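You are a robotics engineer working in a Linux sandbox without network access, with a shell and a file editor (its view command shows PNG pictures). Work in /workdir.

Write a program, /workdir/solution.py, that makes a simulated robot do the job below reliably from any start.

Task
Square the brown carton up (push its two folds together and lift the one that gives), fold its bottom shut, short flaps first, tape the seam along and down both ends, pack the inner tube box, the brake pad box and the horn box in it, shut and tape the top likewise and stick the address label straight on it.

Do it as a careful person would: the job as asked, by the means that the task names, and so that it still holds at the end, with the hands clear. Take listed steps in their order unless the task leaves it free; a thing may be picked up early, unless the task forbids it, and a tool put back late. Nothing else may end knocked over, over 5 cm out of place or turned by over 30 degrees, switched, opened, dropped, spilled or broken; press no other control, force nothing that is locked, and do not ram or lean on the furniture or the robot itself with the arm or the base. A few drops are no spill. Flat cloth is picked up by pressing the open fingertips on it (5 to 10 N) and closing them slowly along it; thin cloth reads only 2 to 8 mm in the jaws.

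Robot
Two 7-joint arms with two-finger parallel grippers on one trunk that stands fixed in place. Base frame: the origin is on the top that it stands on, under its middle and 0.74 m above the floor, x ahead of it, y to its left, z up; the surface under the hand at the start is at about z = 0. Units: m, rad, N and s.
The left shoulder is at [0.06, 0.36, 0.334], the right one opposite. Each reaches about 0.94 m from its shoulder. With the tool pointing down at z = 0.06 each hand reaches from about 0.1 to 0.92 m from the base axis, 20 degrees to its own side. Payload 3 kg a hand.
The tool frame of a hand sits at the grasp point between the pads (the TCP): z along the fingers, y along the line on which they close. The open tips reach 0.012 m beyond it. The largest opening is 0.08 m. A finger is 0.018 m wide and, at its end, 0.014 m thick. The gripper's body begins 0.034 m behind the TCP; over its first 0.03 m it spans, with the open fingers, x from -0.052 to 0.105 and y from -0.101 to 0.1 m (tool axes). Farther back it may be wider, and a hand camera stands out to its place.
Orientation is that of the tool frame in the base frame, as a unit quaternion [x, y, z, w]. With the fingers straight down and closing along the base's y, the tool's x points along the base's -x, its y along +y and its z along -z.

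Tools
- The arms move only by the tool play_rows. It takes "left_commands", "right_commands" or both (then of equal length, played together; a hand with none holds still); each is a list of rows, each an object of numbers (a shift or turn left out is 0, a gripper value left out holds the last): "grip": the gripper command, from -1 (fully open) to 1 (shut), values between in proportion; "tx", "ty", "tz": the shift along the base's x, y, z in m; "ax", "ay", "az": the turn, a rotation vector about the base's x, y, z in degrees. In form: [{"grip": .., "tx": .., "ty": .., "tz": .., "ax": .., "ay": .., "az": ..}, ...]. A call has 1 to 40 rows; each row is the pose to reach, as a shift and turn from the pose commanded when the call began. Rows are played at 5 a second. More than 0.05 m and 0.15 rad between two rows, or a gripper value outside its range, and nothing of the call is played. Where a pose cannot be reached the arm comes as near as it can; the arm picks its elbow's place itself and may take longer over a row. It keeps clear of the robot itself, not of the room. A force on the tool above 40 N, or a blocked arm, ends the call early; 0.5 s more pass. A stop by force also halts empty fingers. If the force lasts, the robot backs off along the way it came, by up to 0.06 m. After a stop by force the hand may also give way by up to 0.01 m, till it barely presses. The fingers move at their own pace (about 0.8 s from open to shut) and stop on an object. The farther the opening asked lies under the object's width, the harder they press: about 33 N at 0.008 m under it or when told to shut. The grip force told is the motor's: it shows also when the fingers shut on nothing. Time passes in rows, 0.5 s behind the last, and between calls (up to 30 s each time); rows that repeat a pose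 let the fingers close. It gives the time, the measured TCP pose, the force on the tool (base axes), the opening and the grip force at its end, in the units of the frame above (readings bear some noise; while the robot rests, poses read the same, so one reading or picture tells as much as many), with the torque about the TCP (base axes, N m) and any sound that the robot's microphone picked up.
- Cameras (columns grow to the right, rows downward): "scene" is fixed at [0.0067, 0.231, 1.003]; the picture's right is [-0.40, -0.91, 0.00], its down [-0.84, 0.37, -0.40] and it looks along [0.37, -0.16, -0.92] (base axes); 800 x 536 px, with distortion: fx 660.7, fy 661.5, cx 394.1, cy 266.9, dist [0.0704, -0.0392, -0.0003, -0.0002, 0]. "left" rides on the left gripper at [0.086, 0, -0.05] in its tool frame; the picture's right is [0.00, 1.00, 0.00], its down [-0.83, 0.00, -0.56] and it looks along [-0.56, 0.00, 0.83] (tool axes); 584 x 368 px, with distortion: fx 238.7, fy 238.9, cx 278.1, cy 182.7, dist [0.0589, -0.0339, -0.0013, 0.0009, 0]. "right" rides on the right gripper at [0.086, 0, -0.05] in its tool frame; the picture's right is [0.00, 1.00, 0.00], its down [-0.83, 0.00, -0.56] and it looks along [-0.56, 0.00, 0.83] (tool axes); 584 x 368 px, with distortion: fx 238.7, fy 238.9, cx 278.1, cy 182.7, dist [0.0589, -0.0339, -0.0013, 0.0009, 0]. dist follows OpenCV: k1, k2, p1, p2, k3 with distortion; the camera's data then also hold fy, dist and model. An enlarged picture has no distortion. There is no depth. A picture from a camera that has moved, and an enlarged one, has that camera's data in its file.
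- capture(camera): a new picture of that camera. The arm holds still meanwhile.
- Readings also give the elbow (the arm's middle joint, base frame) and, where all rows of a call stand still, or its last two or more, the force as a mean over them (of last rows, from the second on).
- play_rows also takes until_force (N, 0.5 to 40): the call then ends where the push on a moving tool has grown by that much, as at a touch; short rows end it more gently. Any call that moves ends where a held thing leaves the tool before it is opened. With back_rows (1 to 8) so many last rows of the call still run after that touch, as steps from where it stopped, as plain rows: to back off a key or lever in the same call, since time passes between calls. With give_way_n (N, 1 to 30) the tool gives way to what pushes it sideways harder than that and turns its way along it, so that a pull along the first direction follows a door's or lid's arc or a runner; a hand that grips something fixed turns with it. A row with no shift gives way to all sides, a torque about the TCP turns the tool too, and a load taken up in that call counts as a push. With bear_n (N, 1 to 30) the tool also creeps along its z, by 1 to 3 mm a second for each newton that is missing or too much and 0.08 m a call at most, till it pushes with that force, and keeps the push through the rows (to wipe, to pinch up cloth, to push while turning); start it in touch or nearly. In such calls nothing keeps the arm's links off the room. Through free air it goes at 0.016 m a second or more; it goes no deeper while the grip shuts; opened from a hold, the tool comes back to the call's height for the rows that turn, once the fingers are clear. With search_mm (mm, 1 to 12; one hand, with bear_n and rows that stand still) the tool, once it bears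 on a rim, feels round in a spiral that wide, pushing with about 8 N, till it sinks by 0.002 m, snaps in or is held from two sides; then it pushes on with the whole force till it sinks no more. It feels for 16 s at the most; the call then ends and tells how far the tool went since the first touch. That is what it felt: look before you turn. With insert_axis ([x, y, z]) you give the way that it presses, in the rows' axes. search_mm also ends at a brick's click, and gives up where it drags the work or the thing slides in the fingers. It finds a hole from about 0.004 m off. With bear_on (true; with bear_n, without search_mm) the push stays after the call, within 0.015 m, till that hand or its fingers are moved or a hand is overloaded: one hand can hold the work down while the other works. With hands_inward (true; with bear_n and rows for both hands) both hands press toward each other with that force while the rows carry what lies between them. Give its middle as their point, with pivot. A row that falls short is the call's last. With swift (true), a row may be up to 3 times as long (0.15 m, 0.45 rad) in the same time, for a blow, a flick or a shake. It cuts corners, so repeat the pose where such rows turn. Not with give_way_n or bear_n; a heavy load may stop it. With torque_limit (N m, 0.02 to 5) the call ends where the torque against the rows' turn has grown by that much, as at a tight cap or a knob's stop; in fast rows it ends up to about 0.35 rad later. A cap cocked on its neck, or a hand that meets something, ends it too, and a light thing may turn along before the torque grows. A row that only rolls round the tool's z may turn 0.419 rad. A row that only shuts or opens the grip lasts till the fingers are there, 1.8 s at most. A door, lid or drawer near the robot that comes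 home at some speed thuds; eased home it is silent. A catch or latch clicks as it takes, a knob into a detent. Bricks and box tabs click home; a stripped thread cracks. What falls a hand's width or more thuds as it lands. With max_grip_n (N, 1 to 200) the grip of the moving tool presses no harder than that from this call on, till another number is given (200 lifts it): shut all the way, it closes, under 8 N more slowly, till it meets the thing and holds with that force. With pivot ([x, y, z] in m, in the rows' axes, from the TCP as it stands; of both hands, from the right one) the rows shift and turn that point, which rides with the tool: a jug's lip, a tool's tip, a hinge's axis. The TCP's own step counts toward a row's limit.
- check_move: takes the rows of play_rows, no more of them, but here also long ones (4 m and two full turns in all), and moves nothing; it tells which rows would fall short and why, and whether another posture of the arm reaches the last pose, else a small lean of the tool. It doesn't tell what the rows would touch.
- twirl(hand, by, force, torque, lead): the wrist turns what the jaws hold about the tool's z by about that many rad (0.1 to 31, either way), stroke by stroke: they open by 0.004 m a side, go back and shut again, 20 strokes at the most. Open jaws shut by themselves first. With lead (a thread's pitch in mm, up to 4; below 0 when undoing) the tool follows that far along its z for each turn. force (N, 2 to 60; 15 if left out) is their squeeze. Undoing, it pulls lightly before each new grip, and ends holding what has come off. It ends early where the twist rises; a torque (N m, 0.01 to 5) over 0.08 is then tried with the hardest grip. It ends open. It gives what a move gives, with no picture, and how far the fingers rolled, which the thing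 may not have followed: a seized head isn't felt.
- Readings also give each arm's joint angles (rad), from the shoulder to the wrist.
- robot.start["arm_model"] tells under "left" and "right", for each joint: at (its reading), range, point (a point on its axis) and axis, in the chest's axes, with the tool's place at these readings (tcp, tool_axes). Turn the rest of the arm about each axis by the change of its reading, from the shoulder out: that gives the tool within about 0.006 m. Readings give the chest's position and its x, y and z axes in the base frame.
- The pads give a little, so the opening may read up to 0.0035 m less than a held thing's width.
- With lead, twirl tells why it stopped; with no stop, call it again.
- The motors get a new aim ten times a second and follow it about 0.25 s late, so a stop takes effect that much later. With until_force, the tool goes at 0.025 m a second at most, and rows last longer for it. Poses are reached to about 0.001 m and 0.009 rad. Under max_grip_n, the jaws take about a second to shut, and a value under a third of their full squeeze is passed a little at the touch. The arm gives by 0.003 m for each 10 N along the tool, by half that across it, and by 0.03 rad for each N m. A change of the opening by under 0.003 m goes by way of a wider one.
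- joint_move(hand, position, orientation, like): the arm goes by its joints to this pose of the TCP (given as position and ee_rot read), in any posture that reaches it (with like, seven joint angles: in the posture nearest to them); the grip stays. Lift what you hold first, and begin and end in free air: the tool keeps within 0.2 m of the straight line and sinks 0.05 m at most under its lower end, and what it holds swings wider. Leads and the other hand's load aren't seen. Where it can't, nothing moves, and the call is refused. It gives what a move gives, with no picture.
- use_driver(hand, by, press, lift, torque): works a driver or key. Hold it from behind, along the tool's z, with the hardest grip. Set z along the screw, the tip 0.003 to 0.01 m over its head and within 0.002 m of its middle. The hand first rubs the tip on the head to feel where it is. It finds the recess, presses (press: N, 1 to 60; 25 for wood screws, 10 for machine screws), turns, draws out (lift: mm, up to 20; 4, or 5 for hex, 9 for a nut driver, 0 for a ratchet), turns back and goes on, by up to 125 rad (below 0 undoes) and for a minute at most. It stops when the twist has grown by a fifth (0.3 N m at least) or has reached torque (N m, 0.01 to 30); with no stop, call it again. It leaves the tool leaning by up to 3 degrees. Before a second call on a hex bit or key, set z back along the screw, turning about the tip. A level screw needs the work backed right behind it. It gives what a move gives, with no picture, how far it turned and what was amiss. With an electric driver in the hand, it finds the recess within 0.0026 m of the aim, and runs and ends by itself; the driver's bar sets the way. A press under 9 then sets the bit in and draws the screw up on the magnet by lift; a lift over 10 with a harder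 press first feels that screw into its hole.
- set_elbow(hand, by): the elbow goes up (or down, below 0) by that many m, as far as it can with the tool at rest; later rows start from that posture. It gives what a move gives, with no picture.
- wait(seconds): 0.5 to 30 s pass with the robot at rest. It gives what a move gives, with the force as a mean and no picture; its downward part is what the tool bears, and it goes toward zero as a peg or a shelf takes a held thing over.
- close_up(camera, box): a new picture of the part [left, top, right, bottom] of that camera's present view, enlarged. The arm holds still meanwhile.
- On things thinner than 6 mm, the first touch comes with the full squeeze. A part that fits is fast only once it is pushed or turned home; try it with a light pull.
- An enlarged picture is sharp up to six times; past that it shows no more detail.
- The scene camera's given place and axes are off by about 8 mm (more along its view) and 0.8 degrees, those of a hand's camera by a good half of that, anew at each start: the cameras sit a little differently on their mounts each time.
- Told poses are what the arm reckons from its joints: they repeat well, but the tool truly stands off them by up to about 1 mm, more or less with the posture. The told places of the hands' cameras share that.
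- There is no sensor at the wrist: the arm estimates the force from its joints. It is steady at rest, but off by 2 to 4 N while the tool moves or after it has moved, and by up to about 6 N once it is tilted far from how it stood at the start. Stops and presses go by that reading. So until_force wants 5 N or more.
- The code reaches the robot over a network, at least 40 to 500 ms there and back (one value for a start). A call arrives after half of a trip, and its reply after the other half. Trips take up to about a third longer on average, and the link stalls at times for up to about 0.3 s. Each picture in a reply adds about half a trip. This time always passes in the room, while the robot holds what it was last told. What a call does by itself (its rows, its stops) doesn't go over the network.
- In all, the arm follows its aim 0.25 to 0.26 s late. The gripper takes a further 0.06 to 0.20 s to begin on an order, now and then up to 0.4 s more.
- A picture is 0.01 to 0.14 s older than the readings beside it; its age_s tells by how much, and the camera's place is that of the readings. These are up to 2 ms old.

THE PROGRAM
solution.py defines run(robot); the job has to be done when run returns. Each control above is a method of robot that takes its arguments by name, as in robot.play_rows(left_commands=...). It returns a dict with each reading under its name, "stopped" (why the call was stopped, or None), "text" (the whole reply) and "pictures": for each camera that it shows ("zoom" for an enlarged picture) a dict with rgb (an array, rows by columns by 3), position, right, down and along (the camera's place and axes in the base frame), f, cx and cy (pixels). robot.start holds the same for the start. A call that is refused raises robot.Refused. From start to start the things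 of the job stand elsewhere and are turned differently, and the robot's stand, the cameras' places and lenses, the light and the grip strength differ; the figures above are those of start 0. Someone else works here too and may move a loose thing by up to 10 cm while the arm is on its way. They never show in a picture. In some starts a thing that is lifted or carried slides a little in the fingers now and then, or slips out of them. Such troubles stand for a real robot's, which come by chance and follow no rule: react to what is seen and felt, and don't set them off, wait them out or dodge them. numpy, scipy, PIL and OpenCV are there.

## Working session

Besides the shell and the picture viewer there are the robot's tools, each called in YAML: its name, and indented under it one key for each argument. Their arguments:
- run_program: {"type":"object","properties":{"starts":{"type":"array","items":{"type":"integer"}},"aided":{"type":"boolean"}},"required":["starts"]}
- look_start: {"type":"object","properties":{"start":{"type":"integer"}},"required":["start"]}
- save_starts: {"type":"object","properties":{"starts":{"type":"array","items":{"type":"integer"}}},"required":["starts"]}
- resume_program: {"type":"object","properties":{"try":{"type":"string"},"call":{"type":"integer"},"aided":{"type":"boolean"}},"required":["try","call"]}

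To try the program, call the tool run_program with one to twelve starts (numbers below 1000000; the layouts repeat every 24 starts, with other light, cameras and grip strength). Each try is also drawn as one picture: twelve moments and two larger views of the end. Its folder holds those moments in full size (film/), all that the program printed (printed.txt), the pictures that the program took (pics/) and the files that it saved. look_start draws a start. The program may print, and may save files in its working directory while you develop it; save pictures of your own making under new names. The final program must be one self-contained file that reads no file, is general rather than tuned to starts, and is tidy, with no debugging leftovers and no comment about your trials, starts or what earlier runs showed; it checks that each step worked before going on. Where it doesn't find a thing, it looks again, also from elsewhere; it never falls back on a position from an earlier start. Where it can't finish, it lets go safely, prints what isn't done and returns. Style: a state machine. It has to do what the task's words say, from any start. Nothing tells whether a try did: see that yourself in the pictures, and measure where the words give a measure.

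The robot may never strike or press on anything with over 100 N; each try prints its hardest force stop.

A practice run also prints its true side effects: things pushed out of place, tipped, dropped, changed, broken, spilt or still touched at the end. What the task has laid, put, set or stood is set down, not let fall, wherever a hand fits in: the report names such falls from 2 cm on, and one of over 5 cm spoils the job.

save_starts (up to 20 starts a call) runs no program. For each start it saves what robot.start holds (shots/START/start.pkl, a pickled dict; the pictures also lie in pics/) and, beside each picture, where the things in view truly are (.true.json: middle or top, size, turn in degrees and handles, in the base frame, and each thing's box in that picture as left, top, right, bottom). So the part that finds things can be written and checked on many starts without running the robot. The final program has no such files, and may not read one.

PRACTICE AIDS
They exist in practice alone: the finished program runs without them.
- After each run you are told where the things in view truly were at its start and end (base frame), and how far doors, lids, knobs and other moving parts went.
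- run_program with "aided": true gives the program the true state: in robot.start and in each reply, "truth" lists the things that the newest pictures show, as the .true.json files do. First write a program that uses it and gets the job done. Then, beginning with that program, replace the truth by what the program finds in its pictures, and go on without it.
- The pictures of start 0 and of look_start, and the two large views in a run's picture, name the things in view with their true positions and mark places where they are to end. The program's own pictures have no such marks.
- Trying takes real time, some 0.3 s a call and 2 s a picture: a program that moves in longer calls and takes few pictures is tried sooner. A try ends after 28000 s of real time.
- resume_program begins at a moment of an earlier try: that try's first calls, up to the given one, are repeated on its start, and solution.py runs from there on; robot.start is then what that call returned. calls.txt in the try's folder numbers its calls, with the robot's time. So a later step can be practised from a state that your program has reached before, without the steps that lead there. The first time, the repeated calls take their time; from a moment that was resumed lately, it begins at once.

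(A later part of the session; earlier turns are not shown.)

View /workdir/tmp/m.png

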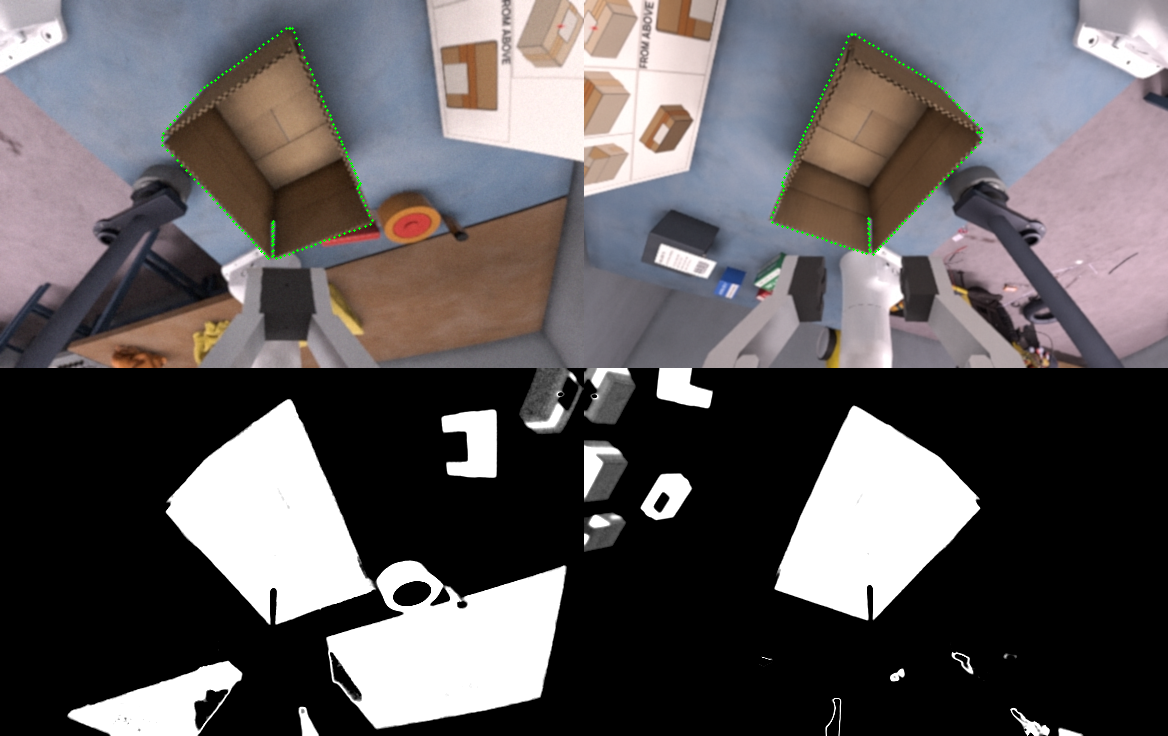

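```bash
cd /workdir; for n in 132 137; do echo == $n; cut -c1-250 runs/071_start$n/log.txt | sed 's/ err([^)]*)//g' | sed -n '2,45p' | grep -v "square\|invert\|stand_up\|fold_short\|spread_"; done; echo == 134; grep -B1 -A3 "did not stay" runs/071_start134/log.txt | cut -c1-250
```

```text
== 132
30 make_room: brake m0.79 [#7 15] l-brak w45.7 put[27. 50.]
53 make_room: inner m0.79 [#3 15] l-inne
make_room: the fingers did not get round the inner tube box
 (366,-61,-4 a2 m0.96)
80 make_room: inner m0.78 [#3 15] l-inne w51.2 put[52. 43.]
98 make_room: gun m0.87 [#0 18] r-gun w21.9 hw21.0(x3.5 z0.4 a0.1) hw21.2(x2.9 z0.6 a0.5) put[ 34. -49.]
122 make_room: [#0 25] (348,-89,-1 a2 m0.96)
240 fold_long: [#0 25] [#0 25] (266,3,2 a88 m0.00) fl[90 90 90 90]/[90 90 90 90]
269 tape: gun m0.87 [#0 18] r-gun w21.9 hw21.0(x2.7 z0.1 a0.1) hw20.8(x3.3 z0.4 a0.3) [#0 25] hw20.6(x1.8 z-0.6 a0.5) [#1 25]
tape: the tape was not cut
check_tape: the gun has slipped out
 put[ 30. -44.] (264,58,5 a88 m0.00) fl[90 90 90 90]/[90 90 90 90] gun m0.66 [#0 9 |r self 28@2/9 at gun handle 3] r-gun w21.9 put[ 41. -45.] gun m0.82 [#0 12 |r self 61@8/9] r-gun w34.0 put
415 fold_long: [#0 25] (274,1,1 a88 m0.00) fl[90 90 90 90]/[90 90 90 90] [#0 25] [#0 25] (274,0,0 a88 m0.00) fl[90 90 90 90]/[90 90 90 90]
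461 tape: gun m0.89 [#0 18] r-gun w21.9 hw20.6(x2.4 z-0.1 a-0.0) hw20.5(x2.7 z0.3 a0.1) [#0 25] hw22.9(x1.7 z0.2 a4.1) [#0 25] hw22.8(x2.2 z0.1 a4.6) [#1 25] put[ 30. -44.]
514 check_tape: (274,1,1 a88 m0.00) fl[90 90 90 90]/[90 90 90 90]
533 lay_down: [#27 20] (310,0,-0 a88 m0.94)
621 pack: inner m0.55 [#0 15] l-inne w51.2 [#0 25] put[28.  4.] (273,-6,-1 a88 m0.91) fl[-71 -60 -68 -59]/[-71 -61 -68 -60]
656 pack: brake m0.78 [#2 15] l-brak w45.7 [#0 25] put[28. -1.] (273,-6,-1 a88 m0.93) fl[-71 -60 -68 -59]/[-71 -61 -68 -60]
697 pack: horn  m0.59 [#2 15] l-horn w54.7 [#0 25] put[26. -6.] (273,-6,-1 a88 m0.92) fl[-71 -61 -68 -59]/[-71 -61 -68 -60]
733 pack:
754 fold_long: [#2 11 apart 244 arms 252 |l joints 11@8/9 |r joints 12@8/9] (263,0,-0 a88 m0.93) fl[ 64 -63 67 -61]/[ 65 -61 65 -60] [#0 25] [#0 16] (264,-0,0 a87 m0.91) fl[ 90 -61 89 92]/[ 90 -4
fold_long: the long flaps did not close
 (264,0,0 a88 m0.91) fl[ 86 -50 89 48]/[ 85 -49 89 47]
818 fold_long: [#0 25] [#0 18] (263,-0,0 a87 m0.00) fl[90 90 90 90]/[90 90 90 90]
846 tape: gun m0.83 [#0 18] r-gun w21.9 hw20.9(x3.8 z0.2 a-0.1) hw20.8(x3.9 z-0.1 a0.2) [#0 25] hw20.3(x3.0 z-0.2 a-0.2) [#1 25] put[ 30. -43.]
900 check_tape: (263,-0,0 a88 m0.00) fl[90 90 90 90]/[90 90 90 90]
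917 label: label m0.90 [#0 15] [#2 15] stuck m0.84 err[ 0. -0.  2.] true(-1,41,-1 y-90 t0)
948 press_label: [#0 25] stuck m0.86 err[ 0. -0.  2.] true(-1,41,-1 y-90 t0) (263,-0,0 a88 m0.00) fl[90 90 90 90]/[90 90 90 90]
976 put_back: gun m0.88
982 finish:
== 137
30 make_room: gun m0.90 [#0 18] r-gun w22.0 hw21.1(x2.6 z0.6 a0.1)
make_room: stopped in row 9 (right hand): the held thing left the tool; the commanded pose is now the measured one
 (315,124,22 a2 m0.96) gun m0.87
68 make_room: gun m0.90 [#0 18] l-gun w22.0 hw20.5(x3.0 z0.1 a-0.1) hw20.8(x3.1 z0.5 a0.7) put[ 30. -18.]
93 make_room: gun m0.90 [#0 18] r-gun w22.0 hw20.9(x3.8 z0.4 a0.0) hw34.0(x1.2 z3.0 a17.6) put[ 34. -31.]
119 make_room: [#2 25] (332,48,1 a2 m0.96)
230 fold_long: [#0 25] [#0 25] (264,2,0 a88 m0.00) fl[90 90 90 90]/[90 90 90 90]
259 tape: gun m0.90 [#0 18] r-gun w22.0 hw20.9(x3.5 z0.2 a0.3) hw32.1(x1.4 z2.2 a16.4) [#0 25] hw39.9(x0.4 z3.3 a21.1) [#0 25] hw40.4(x0.1 z3.6 a21.2) [#1 25] put[ 34. -31.]
316 check_tape: (265,2,1 a88 m0.00) fl[90 90 90 90]/[90 90 90 90]
330 lay_down: [#11 20] (289,-1,-0 a88 m0.89)
422 pack: inner m0.75 [#0 15] l-inne w51.2 [#0 25] put[28.  5.] (276,1,-1 a88 m0.92) fl[-68 -59 -68 -59]/[-69 -60 -69 -60]
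461 pack: brake m0.82 [#0 15] l-brak w45.6 [#0 25]
pack: the carton seems to have moved
 (275,1,-1 a88 m0.95) fl[-68 -59 -68 -60]/[-69 -60 -69 -60] put[47. 63.]
499 pack: brake m0.80 [#0 15] l-brak w45.6 [#0 25] put[28. -0.] (276,1,-1 a88 m0.92) fl[-67 -59 -68 -59]/[-69 -60 -69 -60]
536 pack: horn  m0.64 [#2 7 |l joints 7@2/5 at feeder 3] l-horn w54.8 [#0 25]
pack: stopped (left hand): the force on the tool passed its limit at 40 N (the readings are from after the stop); the commanded pose is now the measured one
 (276,1,-1 a88 m0.93) fl[-68 -59 -68 -60]/[-69 -60 -69 -60] put[29. 50.]
577 pack: horn  m0.64 [#2 15] l-horn w54.8 [#0 25] put[27. -5.] (276,1,-1 a88 m0.92) fl[-68 -59 -68 -59]/[-69 -60 -69 -60]
616 pack:
638 fold_long: [#0 25] (251,0,-0 a88 m0.95) fl[ 59 -61 57 -60]/[ 64 -60 66 -60] [#0 25] [#0 5 |l pole 5@2/19] (252,0,0 a88 m0.00) fl[90 90 90 90]/[90 90 90 90]
690 tape: gun m0.90 [#0 18] r-gun w22.0 hw20.9(x2.6 z0.1 a-0.1)
tape: stopped in row 8 (right hand): the held thing left the tool; the commanded pose is now the measured one
 (252,1,0 a88 m0.87) fl[91 92 89 49]/[89 48 89 48] gun m0.86
731 check_tape: (252,0,0 a88 m0.93) fl[90 48 90 49]/[89 48 89 48]
check_tape: the flaps have come open
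 (252,1,0 a88 m0.93) fl[91 48 90 49]/[89 48 89 48]
755 fold_long: [#0 25] (274,0,-0 a88 m0.94) fl[92 48 90 49]/[89 48 89 48] [#0 25] (251,-0,-0 a88 m0.93) fl[93 48 90 49]/[89 48 89 48] [#0 25] [#0 5 |l pole 5@2/19] (249,0,0 a88 m0.00) err(-1.1,-0.8,
827 tape: gun m0.89 [#0 18] r-gun w22.0 hw20.7(x3.1 z0.2 a-0.0) hw39.0(x-0.1 z3.3 a20.5) [#0 25] hw39.7(x-0.1 z3.4 a20.9) [#1 25] put[ 32. -19.]
881 check_tape: (250,-0,0 a88 m0.00) fl[90 90 90 90]/[90 90 90 90]
897 label: label m0.89 [#2 15] [#2 10 apart 13 arms 17 |l joints 18@14/18 |r joints 10@0/18] stuck m0.90 err[0. 0. 2.] true(3,41,-1 y-90 t0)
928 press_label: [#0 25] stuck m0.91 err[0. 0. 2.] true(3,41,-1 y-90 t0) (250,1,1 a88 m0.00) fl[90 90 90 90]/[90 90 90 90]
950 put_back: gun m0.87
956 finish:
== 134
124 spread_long: [#1 17] (269,1,0 a87 m0.88) err(-0.7,-0.2,0.8,-0.1 a0) fl[ 0 -59 0 -35]/[ 0 -60 0 -60]
spread_long: the long flaps did not stay open
 (269,1,0 a87 m0.89) err(-0.5,-0.2,0.8,-0.1 a0) fl[ 0 -60 0 -60]/[ 0 -60 0 -60]
166 spread_long: [#9 18] (269,1,1 a86 m0.92) err(-0.8,-0.4,0.8,-0.2 a0) fl[ 0 -61 1 -61]/[ 0 -62 0 -61]
188 fold_short: [#2 25] (270,1,0 a88 m0.82) err(0.2,0.0,0.8,-0.2 a0) fl[ 67 -59 71 -58]/[ 73 -62 74 -61]
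```

```bash
cd /workdir && ls src tmp | head -100 && wc -l src/*.py && cat fin.sh && cat b.sh
```

```text
src:
core.py
dev.py
devbase.py
eye.py
job.py
kin.py
look.py
nav.py
plans.py
things.py

tmp:
a.png
all.sh
before.py
camlib.py
ck.py
d1.py
d10.py
d11.py
d12.py
d2.py
d3.py
d4.py
d5.py
d6.py
d7.py
d8.py
d9.py
dr.py
dry.py
e12.png
e21.png
e3.png
ed.py
f12.png
f21.png
f3.png
g1.py
g2.py
g3.py
g4.py
g5.py
g6.py
g7.py
g8.py
g9.py
gh.py
h1.py
jf.pkl
jm.npy
jm.pkl
l17
lay.py
lay2.py
lg.py
lib0.py
lr.py
m.png
m0.png
m1.png
mkt.sh
modes.py
mont.py
mv.py
o0.txt
o1.txt
o10.txt
o11.txt
o12.txt
o13.txt
o14.txt
o15.txt
o16.txt
o17.txt
o18.txt
o19.txt
o2.txt
o20.txt
o21.txt
o22.txt
o23.txt
o3.txt
o4.txt
o5.txt
o6.txt
o7.txt
o8.txt
o9.txt
p1.py
p2.py
p3.py
p4.py
p5.py
p6.py
p60.py
p61.py
p62.py
p63.py
   163 src/core.py
   156 src/dev.py
    32 src/devbase.py
   280 src/eye.py
   730 src/job.py
   236 src/kin.py
   209 src/look.py
   259 src/nav.py
   359 src/plans.py
   185 src/things.py
  2609 total
#!/bin/sh
cd /workdir; ./mk.sh src/core.py src/kin.py src/nav.py src/eye.py src/things.py src/look.py src/plans.py src/job.py
awk 'length>120{print FNR":"$0}' solution.py; python3 -c "import solution" && md5sum solution.py
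#!/bin/sh
# usage: ./b.sh 'python overrides' [RUN CALL]   (dev build; with RUN CALL embeds that saved state)
cd /workdir; cat src/core.py src/kin.py src/nav.py src/eye.py src/things.py src/look.py src/plans.py src/job.py src/dev.py > solution.py
echo "$1" >> solution.py
[ -n "$2" ] && python3 - "$2" "$3" >> solution.py <<'P'
import sys,pickle,zlib,base64
S=pickle.load(open('/workdir/runs/%s/states.pkl'%sys.argv[1],'rb')); n=int(sys.argv[2])
print('RESUME=%r'%base64.b64encode(zlib.compress(pickle.dumps((n,*S[n])))).decode())
P
exit 0
```

```bash
cd /workdir && cat src/eye.py
```

```text
def ramp(value, low, high):
    return np.clip((value - low) / (high - low), 0, 1)


class Camera:
    """What has been learnt of a hand's camera: how it sits off its told place, and the table's colour in it."""

    def __init__(self):
        self.mount = np.zeros(6)
        self.table = None


class View:
    """A picture, its camera's place, and how far off the robot's own parts block it."""

    def __init__(self, picture, camera, centres, radii):
        self.camera = camera
        self.p = np.array(picture["position"], float)
        self.R = np.column_stack([picture[k] for k in ("right", "down", "along")])
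        self.focal = vec(picture["f"], picture.get("fy", picture["f"]))
        self.middle = vec(picture["cx"], picture["cy"])
        self.dist = picture.get("dist", np.zeros(5))
        red, green, blue = np.log(cv2.GaussianBlur(np.float32(picture["rgb"]), (0, 0), 0.6) + 4).transpose(2, 0, 1)
        self.tone = np.stack([red - green, blue - green, green], -1)
        self.maps = {}
        rows, columns = np.mgrid[0:green.shape[0]:4, 0:green.shape[1]:4]
        rays = np.dstack([(np.dstack([columns, rows]) - self.middle) / self.focal, np.ones(rows.shape)])
        centres = (centres - self.p) @ self.R
        along = rays / np.linalg.norm(rays, axis=-1, keepdims=True) @ centres.T
        hit = (along > 0) & ((centres ** 2).sum(1) - along ** 2 < radii ** 2)
        self.clear = np.where(hit, centres[:, 2], 9.0).min(-1)

    def project(self, points, change=0):
        """Pixels and depths of points in the base frame."""
        mount = self.camera.mount + change
        q = (points - self.p) @ self.R - mount[3:]
        q = q - np.cross(mount[:3], q)
        depth = q[..., 2]
        x, y = (np.clip(q[..., k] / np.maximum(depth, 0.01), -1.5, 1.5) for k in (0, 1))
        k1, k2, p1, p2, k3 = self.dist
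        r2 = x * x + y * y
        gain = 1 + k1 * r2 + k2 * r2 ** 2 + k3 * r2 ** 3
        bent = np.stack([x * gain + 2 * p1 * x * y + p2 * (r2 + 2 * x * x),
                         y * gain + p1 * (r2 + 2 * y * y) + 2 * p2 * x * y], -1)
        return bent * self.focal + self.middle, np.where(r2 < 2.2, depth, -1.0)

    def sees(self, pixels, depth):
        size = np.array(self.tone.shape[1::-1])
        inside = ((pixels > 3) & (pixels < size - 4)).all(-1) & (depth > 0.02)
        cell = np.clip(pixels / 4 + 0.5, 0, np.array(self.clear.shape[::-1]) - 1).astype(int)
        return inside & (depth < self.clear[cell[..., 1], cell[..., 0]])

    def colour(self, name):
        """How surely each pixel has this colour, judged against the table's."""
        if name not in self.maps:
            u, v, light = (self.tone - self.camera.table).transpose(2, 0, 1)
            warm, off = 0.63 * u - 0.78 * v, 0.78 * u + 0.63 * v
            self.maps[name] = np.float32({
                "warmth": lambda: warm,
                "brown": lambda: ramp(warm, 0.28, 0.42) * ramp(abs(off), 0.24, 0.14),
                "white": lambda: ramp(warm, 0.06, 0.16) * ramp(warm, 0.42, 0.32) * ramp(abs(off), 0.2, 0.1)
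                * ramp(light, -0.2, 0.1),
                "red": lambda: ramp(off, 0.15, 0.4),
                "dark": lambda: ramp(light, -1.6, -2.2),
                "green": lambda: ramp(off, -0.15, -0.35) * ramp(v, 0.0, -0.15) * ramp(u, 0.05, -0.1),
                "blue": lambda: ramp(warm, -0.12, -0.35) * ramp(v, 0.05, 0.2),
                "not table": lambda: np.maximum(ramp(np.hypot(u, v), 0.1, 0.26), ramp(light, 0.35, 0.55)),
            }[name]())
        return self.maps[name]

    def read(self, image, pixels):
        return np.stack([map_coordinates(layer, [pixels[..., 1], pixels[..., 0]], order=1, mode="nearest")
                         for layer in np.atleast_3d(image).transpose(2, 0, 1)], -1).reshape(
            pixels.shape[:-1] + image.shape[2:])


def learn_table(views):
    """Find the table's colour in one camera's views: the commonest among the bluer ones in front of the robot."""
    floor = lattice(np.arange(0.15, 0.5, 0.01), np.arange(-0.3, 0.45, 0.01), 0).reshape(-1, 3)
    tones = []
    for view in views:
        pixels, depth = view.project(floor)
        tones.append(view.read(view.tone, pixels[view.sees(pixels, depth)]))
    tones = np.concatenate(tones)
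    table = np.median(tones[np.argsort(tones[:, 0] - tones[:, 1])[:len(tones) // 3]], 0)
    for _ in range(5):
        table = np.median(tones[np.linalg.norm(tones[:, :2] - table[:2], axis=1) < 0.08], 0)
    views[0].camera.table = table


def share(views, colour, points):
    """For each point, the share of the views that show this colour there, and the number that see it."""
    total, count = 0.0, 0
    for view in views:
        pixels, depth = view.project(points)
        seen = view.sees(pixels, depth)
        total, count = total + seen * view.read(view.colour(colour), pixels), count + seen
    return total / np.maximum(count, 1), count


def cuboid(low, high):
    return np.array(list(itertools.product(*zip(low, high))), float)


class Thing:
    """A thing, as convex parts in its own axes; colour tells it from others, edge from what is behind it."""

    slack = vec(0.05, 0.05, 0.5)
    beside = ()
    solids = {}
    match = 0.0

    def __init__(self, parts, colour, edge=None, p=(0, 0, 0), R=np.eye(3)):
        self.parts, self.colour, self.edge = parts, colour, edge or colour
        self.p, self.R = np.array(p, float), np.array(R, float)

    @property
    def yaw(self):
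        return math.atan2(self.R[1, 0], self.R[0, 0])

    def at(self, *local):
        return self.p + self.R @ vec(*local)

    def placed(self, p, R):
        new = copy.copy(self)
        new.p, new.R = np.array(p, float), np.array(R, float)
        return new

    def varied(self, change):
        return self.placed(self.p + vec(*change[:2], 0), turn(Z, change[2]) @ self.R)

    def borne_out(self, views):
        """How far the views bear the thing out in what its outline does not tell."""
        return 1.0

    def mishaps(self):
        """What else the thing may be like after a step that went wrong."""
        return []

    def corners(self):
        return self.p + np.concatenate(self.parts) @ self.R.T

    def points(self):
        """Points along the edges and diagonals of its parts."""
        a, b = np.array([pair for part in self.parts for pair in itertools.combinations(part, 2)]).swapaxes(0, 1)
        return self.p + np.concatenate([a + t * (b - a) for t in np.linspace(0, 1, 6)]) @ self.R.T

    def block(self):
        local = np.concatenate(self.parts)
        return Block(self.at(*(local.min(0) + local.max(0)) / 2), self.R, np.ptp(local, axis=0))

    def blocks(self, name):
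        """The blocks that stand for it in planning."""
        own = {key: Block(self.at(*b.p), self.R @ b.R, b.size) for key, b in self.solids.items()}
        return own or {name: self.block()}


def search(views, thing, reach, turns, avoid=(), cell=0.006):
    """The thing, shifted by up to reach (x, y) and turned by one of turns to where its colour fills it best."""
    inner = np.array([0.45 * (a + b) + 0.1 * part.mean(0) for part in thing.parts
                      for a, b in itertools.combinations_with_replacement(part, 2)])
    inner = np.unique(np.round(inner / 0.008), axis=0) * 0.008
    signs = [1] * len(inner) + [-1] * len(thing.beside)
    inner = np.array([*inner, *thing.beside]) @ thing.R.T
    steps = np.round(np.array(reach) / cell).astype(int)
    rim = int(np.linalg.norm(inner[:, :2], axis=1).max() / cell) + 2
    xs, ys = (thing.p[k] + cell * np.arange(-steps[k] - rim, steps[k] + rim + 1) for k in (0, 1))
    heights, level = np.unique(np.round((thing.p[2] + inner[:, 2]) / 0.015) * 0.015, return_inverse=True)
    grid = np.stack(np.meshgrid(heights, xs, ys, indexing="ij"), -1)[..., [1, 2, 0]]
    filled, count = share(views, thing.colour, grid)
    if thing.edge != thing.colour:
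        filled = 0.6 * filled + 0.4 * share(views, thing.edge, grid)[0]
    filled = (filled * count + 0.3) / (count + 1)
    for block in avoid:
        filled[block.distance(grid) < 0] = 0
    best = (-math.inf, None)
    for angle in turns:
        cells = np.round(inner @ turn(Z, rad(angle)).T / cell).astype(int) + rim
        score = sum(sign * filled[k, i:i + 2 * steps[0] + 1, j:j + 2 * steps[1] + 1]
                    for sign, k, (i, j, _) in zip(signs, level, cells))
        if score.max() > best[0]:
            shift = cell * (np.unravel_index(score.argmax(), score.shape) - steps)
            best = (score.max(), np.pad([*shift, rad(angle)], (0, len(thing.slack) - 3)))
    return thing.varied(best[1])


def cover(views, thing):
    """How many cells of the views the thing covers that have its colour, less those that do not."""
    total = 0.0
    for view in views:
        pixels, depth = view.project(thing.corners())
        mask = np.zeros(view.clear.shape, np.uint8)
        for part in np.split(pixels, np.cumsum([len(part) for part in thing.parts])[:-1]):
            cv2.fillConvexPoly(mask, cv2.convexHull(np.int32(4 * part)), 1, shift=4)
        total += ((2 * view.colour(thing.colour)[::4, ::4] - 1) * mask)[view.clear > depth.mean()].sum()
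    return total


def outline(view, thing):
    """Points on the thing's outline in a view: the two corners that each lies between, how far along, its normal."""
    pixels, depth = view.project(thing.corners())
    hulls, first = [], 0
    for part in thing.parts:
        own = slice(first, first + len(part))
        if depth[own].min() > 0.02:
            a = first + cv2.convexHull(np.float32(pixels[own]), returnPoints=False)[:, 0]
            side = pixels[np.roll(a, -1)] - pixels[a]
            length = np.linalg.norm(side, axis=1) + 1e-9
            hulls.append((a, np.roll(a, -1), side[:, ::-1] * (1, -1) / length[:, None], length))
        first += len(part)
    if not hulls:
        return np.zeros(0, int), np.zeros(0, int), np.zeros((0, 1)), np.zeros((0, 2))
    a, b, normal, length = map(np.concatenate, zip(*hulls))
    count = np.round(length / 5).astype(int)
    t = np.concatenate([(np.arange(n) + 0.5) / max(n, 1) for n in count])[:, None]
    a, b, normal = (np.repeat(v, count, 0) for v in (a, b, normal))
    outside = pixels[a] + t * (pixels[b] - pixels[a]) + 0.3 * normal
    keep = np.all([(outside @ n.T - (pixels[c] * n).sum(1)).max(1) > 0 for c, _, n, _ in hulls], 0)
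    return a[keep], b[keep], t[keep], normal[keep]


def edges(view, colour, pixels, normal, span):
    """How far out along each normal the colour ends, and how clearly."""
    s = np.arange(-span - 3, span + 3.1, 0.5)
    profile = view.read(view.colour(colour), pixels[:, None] + s[:, None] * normal[:, None])
    summed = np.cumsum(profile, 1)
    inner, outer = (summed[:, 6:-6] - summed[:, :-12]) / 6, (summed[:, 12:] - summed[:, 6:-6]) / 6
    k = ((inner - outer) * (1 - 0.3 * (s[6:-6] / span) ** 2)).argmax(1)
    row = np.arange(len(k))
    drop = np.maximum(-np.diff(profile, axis=1), 0)[row[:, None], k[:, None] + np.arange(3, 10)]
    return s[k + 3] + 0.25 + 0.5 * (drop @ np.arange(7)) / (drop.sum(1) + 1e-6), (inner - outer)[row, k]


def fit(views, things, cameras=(), spans=(12, 8, 5, 3, 2, 2)):
    """Fit the things' outlines to the views, and with them the mounts of these cameras.

    Each thing comes back with its match: the share of its visible outline that lies on an edge.
    """
    slack = np.concatenate([np.append(t.slack, 0.7) for t in things] + [[0.008] * 3 + [0.005] * 3] * len(cameras))
    starts = np.cumsum([0] + [len(t.slack) + 1 for t in things] + [6] * len(cameras))
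    state = np.zeros(len(slack))
    state[starts[len(things)]:] = np.ravel([c.mount for c in cameras])
    for span in spans:
        H, g = np.diag(slack ** -2.0), -state / slack ** 2
        found = []
        for thing, i, j in zip(things, starts, starts[1:]):
            now = thing.varied(state[i:j - 1])
            corners = np.array([now.corners()] + [thing.varied(state[i:j - 1] + d).corners()
                                                  for d in np.diag(1e-3 * thing.slack)])
            hits = shown = 0
            for view in views:
                a, b, t, normal = outline(view, now)
                points = corners[:, a] + t * (corners[:, b] - corners[:, a])
                pixels, depth = view.project(points)
                seen = view.sees(pixels[0] + 3 * normal, depth[0]) & view.sees(pixels[0], depth[0])
                if not seen.any():
                    continue
                points, pixels, normal = points[0, seen], pixels[:, seen], normal[seen]
                offset, clear = edges(view, thing.edge, pixels[0], normal, span)
                offset -= state[j - 1]
                J = np.zeros((len(offset), len(state)))
                J[:, i:j - 1] = ((pixels[1:] - pixels[0]) * normal).sum(-1).T / (1e-3 * thing.slack)
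                J[:, j - 1] = 1
                if view.camera in cameras:
                    k = starts[len(things) + cameras.index(view.camera)]
                    J[:, k:k + 6] = np.array([((view.project(points, d)[0] - pixels[0]) * normal).sum(-1)
                                              for d in 1e-5 * np.eye(6)]).T / 1e-5
                weight = ramp(clear, 0.25, 0.6) / (1 + (offset / (0.35 * span)) ** 2) / (0.5 * span) ** 2
                H, g = H + (J.T * weight) @ J, g + (J.T * weight) @ offset
                hits, shown = hits + np.sum((clear > 0.35) & (abs(offset) < 1.5)), shown + len(offset)
            found.append(hits / (shown + 10))
        state = state + np.linalg.solve(H, g)
        for camera, k in zip(cameras, starts[len(things):]):
            camera.mount = state[k:k + 6]
    out = [thing.varied(state[i:j - 1]) for thing, i, j in zip(things, starts, starts[1:])]
    for thing, match in zip(out, found):
        thing.match = match
    return out
```

```bash
cd /workdir && cat src/things.py src/look.py
```

```text
# The carton: half its outer length, height and width, its flaps' length, and how far out and up they are hinged.
HALF = vec(0.119, 0.053, 0.084)
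FLAP, CARD = 0.0815, 0.004
HINGE = {"short": (0.117, 0.047), "long": (0.082, 0.051)}
FLAT = 2.0
# The carton's axes as it lies at first, stands on its top, lies on its back and stands on its bottom.
LYING, INVERTED, ON_BACK, UPRIGHT = (turn(Z, rad(-90)) @ turn(X, rad(a)) for a in (0, -90, 0, 90))


class Carton(Thing):
    """The carton: its middle, its axes (along, toward its top, across), and the angles of its corners and flaps.

    flaps[end][side] is 0 in line with the wall and 90 shut; end 0 is the bottom, and the sides face +x, +z, -x and -z.
    """

    def __init__(self, p, R, corner=90.0, flaps=np.zeros((2, 4))):
        self.corner, self.flaps = corner, np.array(flaps, float)
        slant = vec(math.cos(rad(corner)), 0, math.sin(rad(corner)))
        parts = []
        for side, sign in enumerate((1, 1, -1, -1)):
            middle, along, half = (0.08 * sign * slant, X, 0.115) if side % 2 else (0.115 * sign * X, slant, 0.08)
            out = np.cross(along, Y) * sign * (1 if side % 2 else -1)
            height = HINGE["long" if side % 2 else "short"][1]
            wall = cuboid((-half - 0.001, 0, -height), (half + 0.001, CARD, height))
            parts.append(middle + wall @ np.array([along, out, Y]))
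            for up, angle in zip((-Y, Y), np.radians(self.flaps[:, side])):
                way = up * math.cos(angle) - out * math.sin(angle)
                plate = cuboid((0.002 - half, -CARD / 2, 0), (half - 0.002, CARD / 2, FLAP))
                hinge = middle + out * CARD / 2 + up * height
                parts.append(hinge + plate @ np.array([along, np.cross(along, way), way]))
        super().__init__(parts, "brown", None, p, R)
        self.p[2] -= self.corners()[:, 2].min()
        self.end, self.standing = int(self.R[2, 1] > 0), abs(self.R[2, 1]) > 0.5
        self.slack = vec(0.05, 0.05, 0.5, 0.1 if corner < 4 else 3, *[8 if self.standing else 0.5] * 4)

    def varied(self, change):
        flaps = self.flaps.copy()
        flaps[self.end] += change[4:]
        return Carton(self.p + vec(*change[:2], 0), turn(Z, change[2]) @ self.R, self.corner + change[3], flaps)

    @property
    def along(self):
        """The way of the seam, toward the robot's right."""
        return self.R[:, 0]

    @property
    def across(self):
        """The level way across the seam, away from the robot."""
        return np.cross(Z, self.along)

    def top(self, along=0.0, across=0.0, over=0.0):
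        return self.p + along * self.along + across * self.across + (HALF[1] + over) * Z

    def hinge(self, kind, out):
        return self.p + out * HINGE[kind][0] + Z * HINGE[kind][1]

    def pair(self, kind):
        return self.flaps[self.end, int(kind == "long")::2]

    def folded(self, **angles):
        """The carton with its upper short or long flaps at these angles."""
        flaps = self.flaps.copy()
        for kind, angle in angles.items():
            flaps[self.end, int(kind == "long")::2] = angle
        return Carton(self.p, self.R, self.corner, flaps)

    def body(self):
        """Its walls as a block, short of their rim."""
        return Block(self.p - 0.02 * Z, self.R, 2 * HALF)

    def resting(self, p, R, lift=0.0):
        """The carton at p and turned to R, with its lowest corner this high over the table."""
        new = Carton(p, R, self.corner, self.flaps)
        new.p[2] += lift
        return new

    def aligned(self, p):
        """The carton at p, square to the robot."""
        return self.resting(p, turn(Z, -self.yaw - math.pi / 2) @ self.R)

    def rolled(self, way, angle):
        """The carton tipped by angle degrees toward way, over its lowest edge on that side."""
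        block = self.block()
        edge = block.p * (1, 1, 0) + way * (np.abs(way @ block.R) @ block.size / 2)
        R = turn(np.cross(Z, way), rad(angle))
        return self.placed(edge + R @ (self.p - edge), R @ self.R)

    def mishaps(self):
        if self.standing or self.corner > 78:
            return [self.resting(self.p, turn(self.along, rad(angle)) @ self.R) for angle in (90, -90)]
        return [Carton(self.p, self.R, corner) for corner in (FLAT, 20, 45, 65, 86)]

    def between(self, goal, count, lift=0.0):
        """Stages from here to goal, both included, with the lowest corner this high over the table."""
        stages = [Pose(self.p, self.R).toward(Pose(goal.p, goal.R), t) for t in np.linspace(0, 1, count)]
        return [self.resting(stage.p, stage.R, lift) for stage in stages]


def disc(x, y, radius, z):
    angles = np.arange(12) * math.pi / 6
    return np.column_stack([x + radius * np.cos(angles), y + radius * np.sin(angles), np.full(12, z)])


def solid(low, high):
    return Block((vec(*low) + high) / 2, np.eye(3), vec(*high) - low)


class Box(Thing):
    def __init__(self, size, colour):
        super().__init__([cuboid(-vec(*size) / 2, vec(*size) / 2)], colour, "not table", Z * size[2] / 2)
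        self.size = size

    def mishaps(self):
        long, middle, short = sorted(self.size, reverse=True)
        sizes = (long, middle, short), (long, short, middle), (middle, short, long)
        boxes = [Box(size, self.colour) for size in sizes]
        return [box.placed((*self.p[:2], box.p[2]), self.R) for box in boxes]


BOXES = {"inner tube box": Box((0.105, 0.052, 0.05), "green"), "brake pad box": Box((0.07, 0.046, 0.03), "red"),
         "horn box": Box((0.075, 0.055, 0.045), "blue")}


class Gun(Thing):
    """The tape gun; its frame sits in the roller, with x along the handle and z away from the side plate.

    It is told by its red handle and, as it lies on that plate, by its red hub.
    """

    handle = cuboid((-0.293, 0.023, -0.015), (-0.168, 0.0438, 0.015))
    body = np.concatenate([handle] + [disc(*wheel, z) for wheel in ((-0.103, 0.06, 0.053), (0, 0, 0.012))
                                      for z in (-0.029, 0.025)])
    solids = {"gun roll": solid((-0.156, 0.007, -0.029), (-0.05, 0.113, 0.025)),
              "gun head": solid((-0.06, -0.012, -0.029), (0.013, 0.05, 0.029)),
              "gun handle": solid((-0.295, 0.02, -0.029), (-0.15, 0.047, 0.016))}

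    def __init__(self, middle=0 * Z, yaw=0.0, rolled=0, raised=0):
        """The gun on the table, rolled about its handle and with that raised by so many degrees."""
        R = turn(Z, yaw) @ turn(Y, rad(raised)) @ turn(X, rad(rolled))
        p = middle - R @ vec(-0.14, 0.05, 0)
        p[2] = -(self.body @ R[2]).min()
        super().__init__([self.handle] + [disc(-0.103, 0.06, 0.038, 0.025)] * (not rolled), "red", None, p, R)
        self.rolled, self.raised = rolled, raised
        self.slack = vec(0.05, 0.05, 0.5, *[5] * bool(rolled))

    @property
    def middle(self):
        return self.at(-0.14, 0.05, 0)

    @property
    def crown(self):
        """The top of its roll."""
        return self.at(-0.103, 0.06, 0) + (0.053 if self.rolled % 180 else 0.026) * Z

    def outskirts(self):
        """Points on the whole of it, not only on its red parts."""
        return np.concatenate([self.points(), self.p + self.body @ self.R.T])

    def varied(self, change):
        gun = super().varied(change)
        return Gun(gun.middle, gun.yaw, self.rolled, self.raised + change[3]) if self.rolled else gun

    def borne_out(self, views):
        """Both the handle and the roll have to be in sight: one of them does not tell how the gun lies."""
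        handle = share(views, "red", np.linspace(self.at(-0.28, 0.0335, 0), self.at(-0.18, 0.0335, 0), 6))[0].mean()
        roll = share(views, "not table", self.p + disc(-0.103, 0.06, 0.045, 0) @ self.R.T)[0].mean()
        return min(1, handle / 0.3) * min(1, roll / 0.8) ** 2

    def mishaps(self):
        return [Gun(self.middle, self.yaw + half, *stance) for half in (0, math.pi)
                for stance in ((0, 0), (180, 0), (90, -4), (-90, -21), (-90, 26), (-90, 46))]


# The label's near end (-y) overhangs its feeder.
LABEL = Thing([cuboid((-0.038, -0.057, 0), (0.038, 0.057, 0.0002))], "white", p=0.0755 * Z)
LABEL.solids = {"feeder": solid((-0.06, -0.036, -0.0755), (0.06, 0.085, 0)),
                "label": solid((-0.04, -0.058, -0.004), (0.04, -0.036, 0))}

# The leaflet leans back; the lower part of its face is enough to place it.
LEAFLET = Thing([np.array([(x, -0.095 + 0.608 * z, z) for x in (a, a + 0.042) for z in (0, 0.06)])
                 for a in np.arange(-0.21, 0.2, 0.042)], "white", "not table")
LEAFLET.beside = [(x, -0.11, 0) for x in np.linspace(-0.2, 0.2, 30)] + [(x, -0.08, 0.025) for x in (-0.23, 0.23)] * 6
LEAFLET.solids = {"leaflet": Block((0, 0.03, 0.102), turn(X, rad(58.7)), (0.43, 0.31, 0.1))}


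# The views of the whole table: the hand, the point looked at, the side that the camera stands on and its tilt.
SURVEY = [("right", (0.33, -0.38), 180, -5), ("right", (0.28, -0.2), 0, 27), ("right", (0.32, -0.05), -90, 25),
          ("right", (0.34, -0.05), 180, 15), ("left", (0.33, 0.45), 180, -5), ("left", (0.28, 0.3), 0, 27),
          ("left", (0.32, 0.1), 90, 25), ("left", (0.34, 0.05), 180, 15)]
SECOND_SURVEY = [("right", (0.35, -0.5), 90, 20), ("right", (0.25, -0.15), -45, 30), ("right", (0.25, 0.15), -30, 25),
                 ("left", (0.3, 0.58), -90, 15), ("left", (0.15, 0.35), 30, 35), ("left", (0.42, 0.3), 90, 20)]
# How each thing is searched for at first: its model, the region's middle and reach, and the turns that it may have.
SEARCH = {"carton": (Carton(0 * Z, LYING, FLAT), ((0.3, 0), (0.2, 0.35)), range(-45, 46, 5)),
          "gun": (Gun(), ((0.47, -0.35), (0.25, 0.35)), range(-90, 91, 5)),
          "leaflet": (LEAFLET.placed(0 * Z, LYING), ((0.61, 0), (0.09, 0.3)), range(-20, 21, 4)),
          "label": (LABEL.placed(LABEL.p, LYING), ((0.42, 0.33), (0.18, 0.3)), range(-50, 51, 5)),
          **{name: (model, ((0.27, 0.25), (0.3, 0.5)), range(0, 180, 10)) for name, model in BOXES.items()}}
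WHOLE_TABLE = (0.33, 0), (0.38, 0.8)
FOUND = 0.4


def apart(one, two):
    return np.linalg.norm(one.p - two.p) + 0.08 * np.linalg.norm(rotvec(one.R @ two.R.T))


def judge(views, guess):
    found = fit(views, [guess])[0]
    found.match *= found.borne_out(views)
    return found


def settle_flaps(views, carton):
    """The carton with each upper flap at the angle that the views bear out, however far from the expected one."""
    for step in np.eye(8)[4:]:
        options = [carton.varied(step * (angle - step[4:] @ carton.flaps[carton.end])) for angle in range(-90, 91, 15)]
        best = max(options, key=lambda option: cover(views, option))
        if cover(views, best) > cover(views, carton) + 12:
            carton = max(fit(views, [best])[0], carton, key=lambda c: c.match - 0.02 * (c is carton))
    return carton.folded(short=90, long=90) if carton.pair("long").min() > 75 else carton


class Looker(Mover):
    """Arms that find the things with their hand cameras and keep track of them."""

    def __init__(self, robot):
        super().__init__(robot)
        self.cameras = {h: Camera() for h in HANDS}
        self.things, self.doubted, self.views = {}, {}, []
        self.ends = [0.0, 0.0]

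    @property
    def carton(self):
        return self.things["carton"]

    def note(self, name, thing):
        self.things[name] = thing
        self.blocks.update(thing.blocks(name))

    def forget(self, name):
        """The thing no longer stands in the way."""
        for key in self.things[name].blocks(name):
            self.blocks.pop(key, None)

    def picture(self, hand):
        self.wait(0.5)
        hiding = [POLE]
        for h in HANDS:
            centres, radii, link = balls(h, self.joints(h), self.load[h])
            hiding.append(np.column_stack([centres, 1.1 * radii])[(link < 5) | (link == 7) | (h != hand)])
            pose, half = self.pose(h), self.width(h) / 2
            hiding.append([(*(pose.p + pose.R @ vec(0, side * (half + y), z)), radius) for side in (1, -1)
                           for y, z, radius in ((0.007, 0.002, 0.02), (0.016, -0.016, 0.02), (0.024, -0.032, 0.023))])
        hiding = np.concatenate(hiding)
        return View(self.robot.capture(camera=hand)["pictures"][hand], self.cameras[hand], hiding[:, :3], hiding[:, 3])

    def handle_width(self, hand):
        """How wide the held gun's handle looks right under the camera; it grows as the gun's head sinks."""
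        view, pose = self.picture(hand), self.pose(hand)
        grid = lattice(np.arange(-0.081, -0.053, 0.002), np.arange(-0.05, 0.05, 1e-4), 0.013)
        pixels = view.project(pose.p + grid @ GRIP.R @ pose.R.T)[0]
        red, dark = (view.read(view.colour(name), pixels) > 0.5 for name in ("red", "dark"))
        handle = red | dark & dark[500]
        return 1e-4 * np.median(handle[500:].cumprod(0).sum(0) + handle[499::-1].cumprod(0).sum(0))

    def view(self, hand, target, side, tilt, distance, high=8):
        """A picture of target, as a list; it is empty if the hand can get to no place near that side."""
        options = [{hand: [view_pose(target, heading(side + d), k * tilt, far * distance, high)]}
                   for k, far in ((1, 1), (0.5, 1.2)) for d in (0, 20, -20, 45, -45, 75, -75)]
        room, plan, tracks = self.choose(options, tries=len(options))
        if room < 0.01:
            return []
        self.enter(plan, tracks)
        return [self.picture(hand)]

    def tour(self, stops):
        return [view for hand, xy, side, tilt in stops if hand not in self.busy
                for view in self.view(hand, vec(*xy, 0), side, tilt, 0.45, 0)]

    def seek(self, views, name, thing, reach, turns):
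        """The thing's best place in the views, within reach of where it is given."""
        rival = {"brake pad box": "gun", "gun": "brake pad box", "label": "leaflet"}.get(name)
        avoid = self.things[rival].blocks(rival).values() if rival in self.things else ()
        return search(views, thing, reach, turns, avoid)

    def seek_in(self, region, views, name, model):
        middle, reach = region
        return self.seek(views, name, model.placed((*middle, model.p[2]), model.R), reach, SEARCH[name][2])

    def survey_table(self):
        """Find all the things, and learn the cameras' colours and mounts from the same pictures."""
        views, self.things = [], {}
        for stops in (SURVEY, SECOND_SURVEY):
            views += self.tour(stops)
            for camera in self.cameras.values():
                learn_table([view for view in views if view.camera is camera])
            for name, (model, region, _) in SEARCH.items():
                self.things[name] = self.seek_in(region, views, name, model)
            found = fit(views, list(self.things.values()), list(self.cameras.values()), (12, 8, 8, 5, 5, 3, 2, 2))
            missing = [name for name, thing in zip(SEARCH, found)
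                       if thing.match < (0.2 if name == "leaflet" else FOUND)]
            if not missing:
                self.blocks = {}
                for name, thing in zip(SEARCH, found):
                    self.note(name, thing)
                return self.measure_table(views)
        raise Trouble("not found: " + ", ".join(missing))

    def views_of(self, name, hands):
        thing = self.things[name]
        target, distance = (thing.p + 0.03 * Z, 0.38) if name == "carton" else (thing.block().p, 0.3)
        stops = [(h, side * np.sign(SHOULDER[h][1])) for side in (60, -20, -100, 150) for h in hands]
        stops += [(h, side) for side in (0, 90, -90) for h in HANDS if h not in hands and h not in self.busy]
        views = (view for hand, side in stops for view in self.view(hand, target, side, 28, distance))
        return list(itertools.islice(views, 2))

    def find(self, name, hands=HANDS, others=()):
        """Look at a thing where it should be, or may be like one of the others; failing that, all over the table."""
        guesses, views = (self.things[name], *others), self.views_of(name, hands)
        turns = range(0, 180, 10) if name in BOXES else range(-40, 41, 5)
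        fits = [judge(views, guess) for guess in guesses]
        if views and max(found.match for found in fits) < 0.85:
            fits += [judge(views, self.seek(views, name, guess, (0.11, 0.11), turns)) for guess in guesses]
        best = max(fits, key=lambda found: found.match - 0.04 * (found is not fits[0]))
        region = SEARCH[name][1] if name == "label" else WHOLE_TABLE
        for stops in (SURVEY, SECOND_SURVEY):
            if best.match < FOUND:
                views += self.tour(stops)
                fits = [judge(views, self.seek_in(region, views, name, guess)) for guess in guesses]
                best = max(fits, key=lambda found: found.match)
        if best.match < FOUND:
            raise Trouble("the %s is not to be seen" % name)
        if name == "carton" and best.standing:
            best = settle_flaps(views, best)
        self.note(name, best)
        self.views = views
        return best

    def taped(self, hand):
        """Whether tape, warmer in colour than card, covers this hand's half of the seam and the end below it."""
        carton, end = self.carton, -np.sign(SHOULDER[hand][1])
        seam = [carton.top(end * along) for along in np.linspace(0, 0.11, 8)]
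        wall = [carton.top(end * HALF[0], 0, -down) for down in np.linspace(0.012, 0.032, 5)]
        for tilt in (45, 30):
            views = self.view(hand, carton.top(0.06 * end), -90 * end, tilt, 0.32)
            warmth = [share(views, "warmth", np.array(seam + wall) + across * carton.across)[0]
                      for across in (-0.055, 0.055, -0.004, 0.004)]
            covered = np.minimum(*warmth[2:]) > np.mean(warmth[:2], 0) + 0.08
            if views and min(covered[:8].mean(), covered[8:].mean()) > 0.7:
                return True
        return False

    def in_carton(self, name):
        """Whether the last views show this box's colour inside the carton."""
        carton = self.carton
        inside = np.array([carton.top(along, across, -0.055) for along in np.arange(-0.1, 0.101, 0.005)
                           for across in np.arange(-0.07, 0.071, 0.005)])
        return max(share([view], BOXES[name].colour, inside)[0].sum() for view in self.views) > 10

    def find_stuck(self, guess):
        """The label on the carton's top."""
        views = self.views_of("carton", HANDS)
        label = fit(views, [search(views, guess, (0.05, 0.05), range(-30, 31, 3))])[0]
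        if label.match < FOUND:
            raise Trouble("the label is not on the carton")
        return label

    def confirm(self, name, hands):
        """Make sure, from where these hands are now, that nobody has moved the thing.

        A doubt is dropped if the thing, looked for anew because of it, was found in the same place.
        """
        thing, views = self.things[name], [self.picture(hand) for hand in hands]
        now = fit(views, [thing], spans=(24, 12, 8, 5, 3))[0]
        inner = np.array([thing.at(*part.mean(0) + 0.6 * (corner - part.mean(0)))
                          for part in thing.parts for corner in part])
        filled, count = share(views, thing.edge, inner)
        moved = apart(now, thing) > 0.008 if now.match > FOUND else (filled * count).sum() < 0.6 * count.sum()
        if moved and (name not in self.doubted or apart(thing, self.doubted[name]) > 0.006):
            self.doubted[name] = thing
            raise Trouble("the %s seems to have moved" % name)

    def measure_table(self, views):
        """Find the table's two ends: where, beyond the outermost things, its colour ends."""
        ys = np.concatenate([thing.corners()[:, 1] for thing in self.things.values()])
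        for k, (first, step) in enumerate(((ys.min(), -0.01), (ys.max(), 0.01))):
            outward = first + step * np.arange(40)
            taken, count = share(views, "not table", lattice(np.arange(0.15, 0.5, 0.01), outward, 0))
            bare = ((taken < 0.3) & (count > 0)).mean(1)
            self.ends[k] = outward[np.cumsum(bare - 0.45).argmax()]

    def on_table(self, points):
        return self.ends[0] + 0.035 < points[:, 1].min() and points[:, 1].max() < self.ends[1] - 0.025
```

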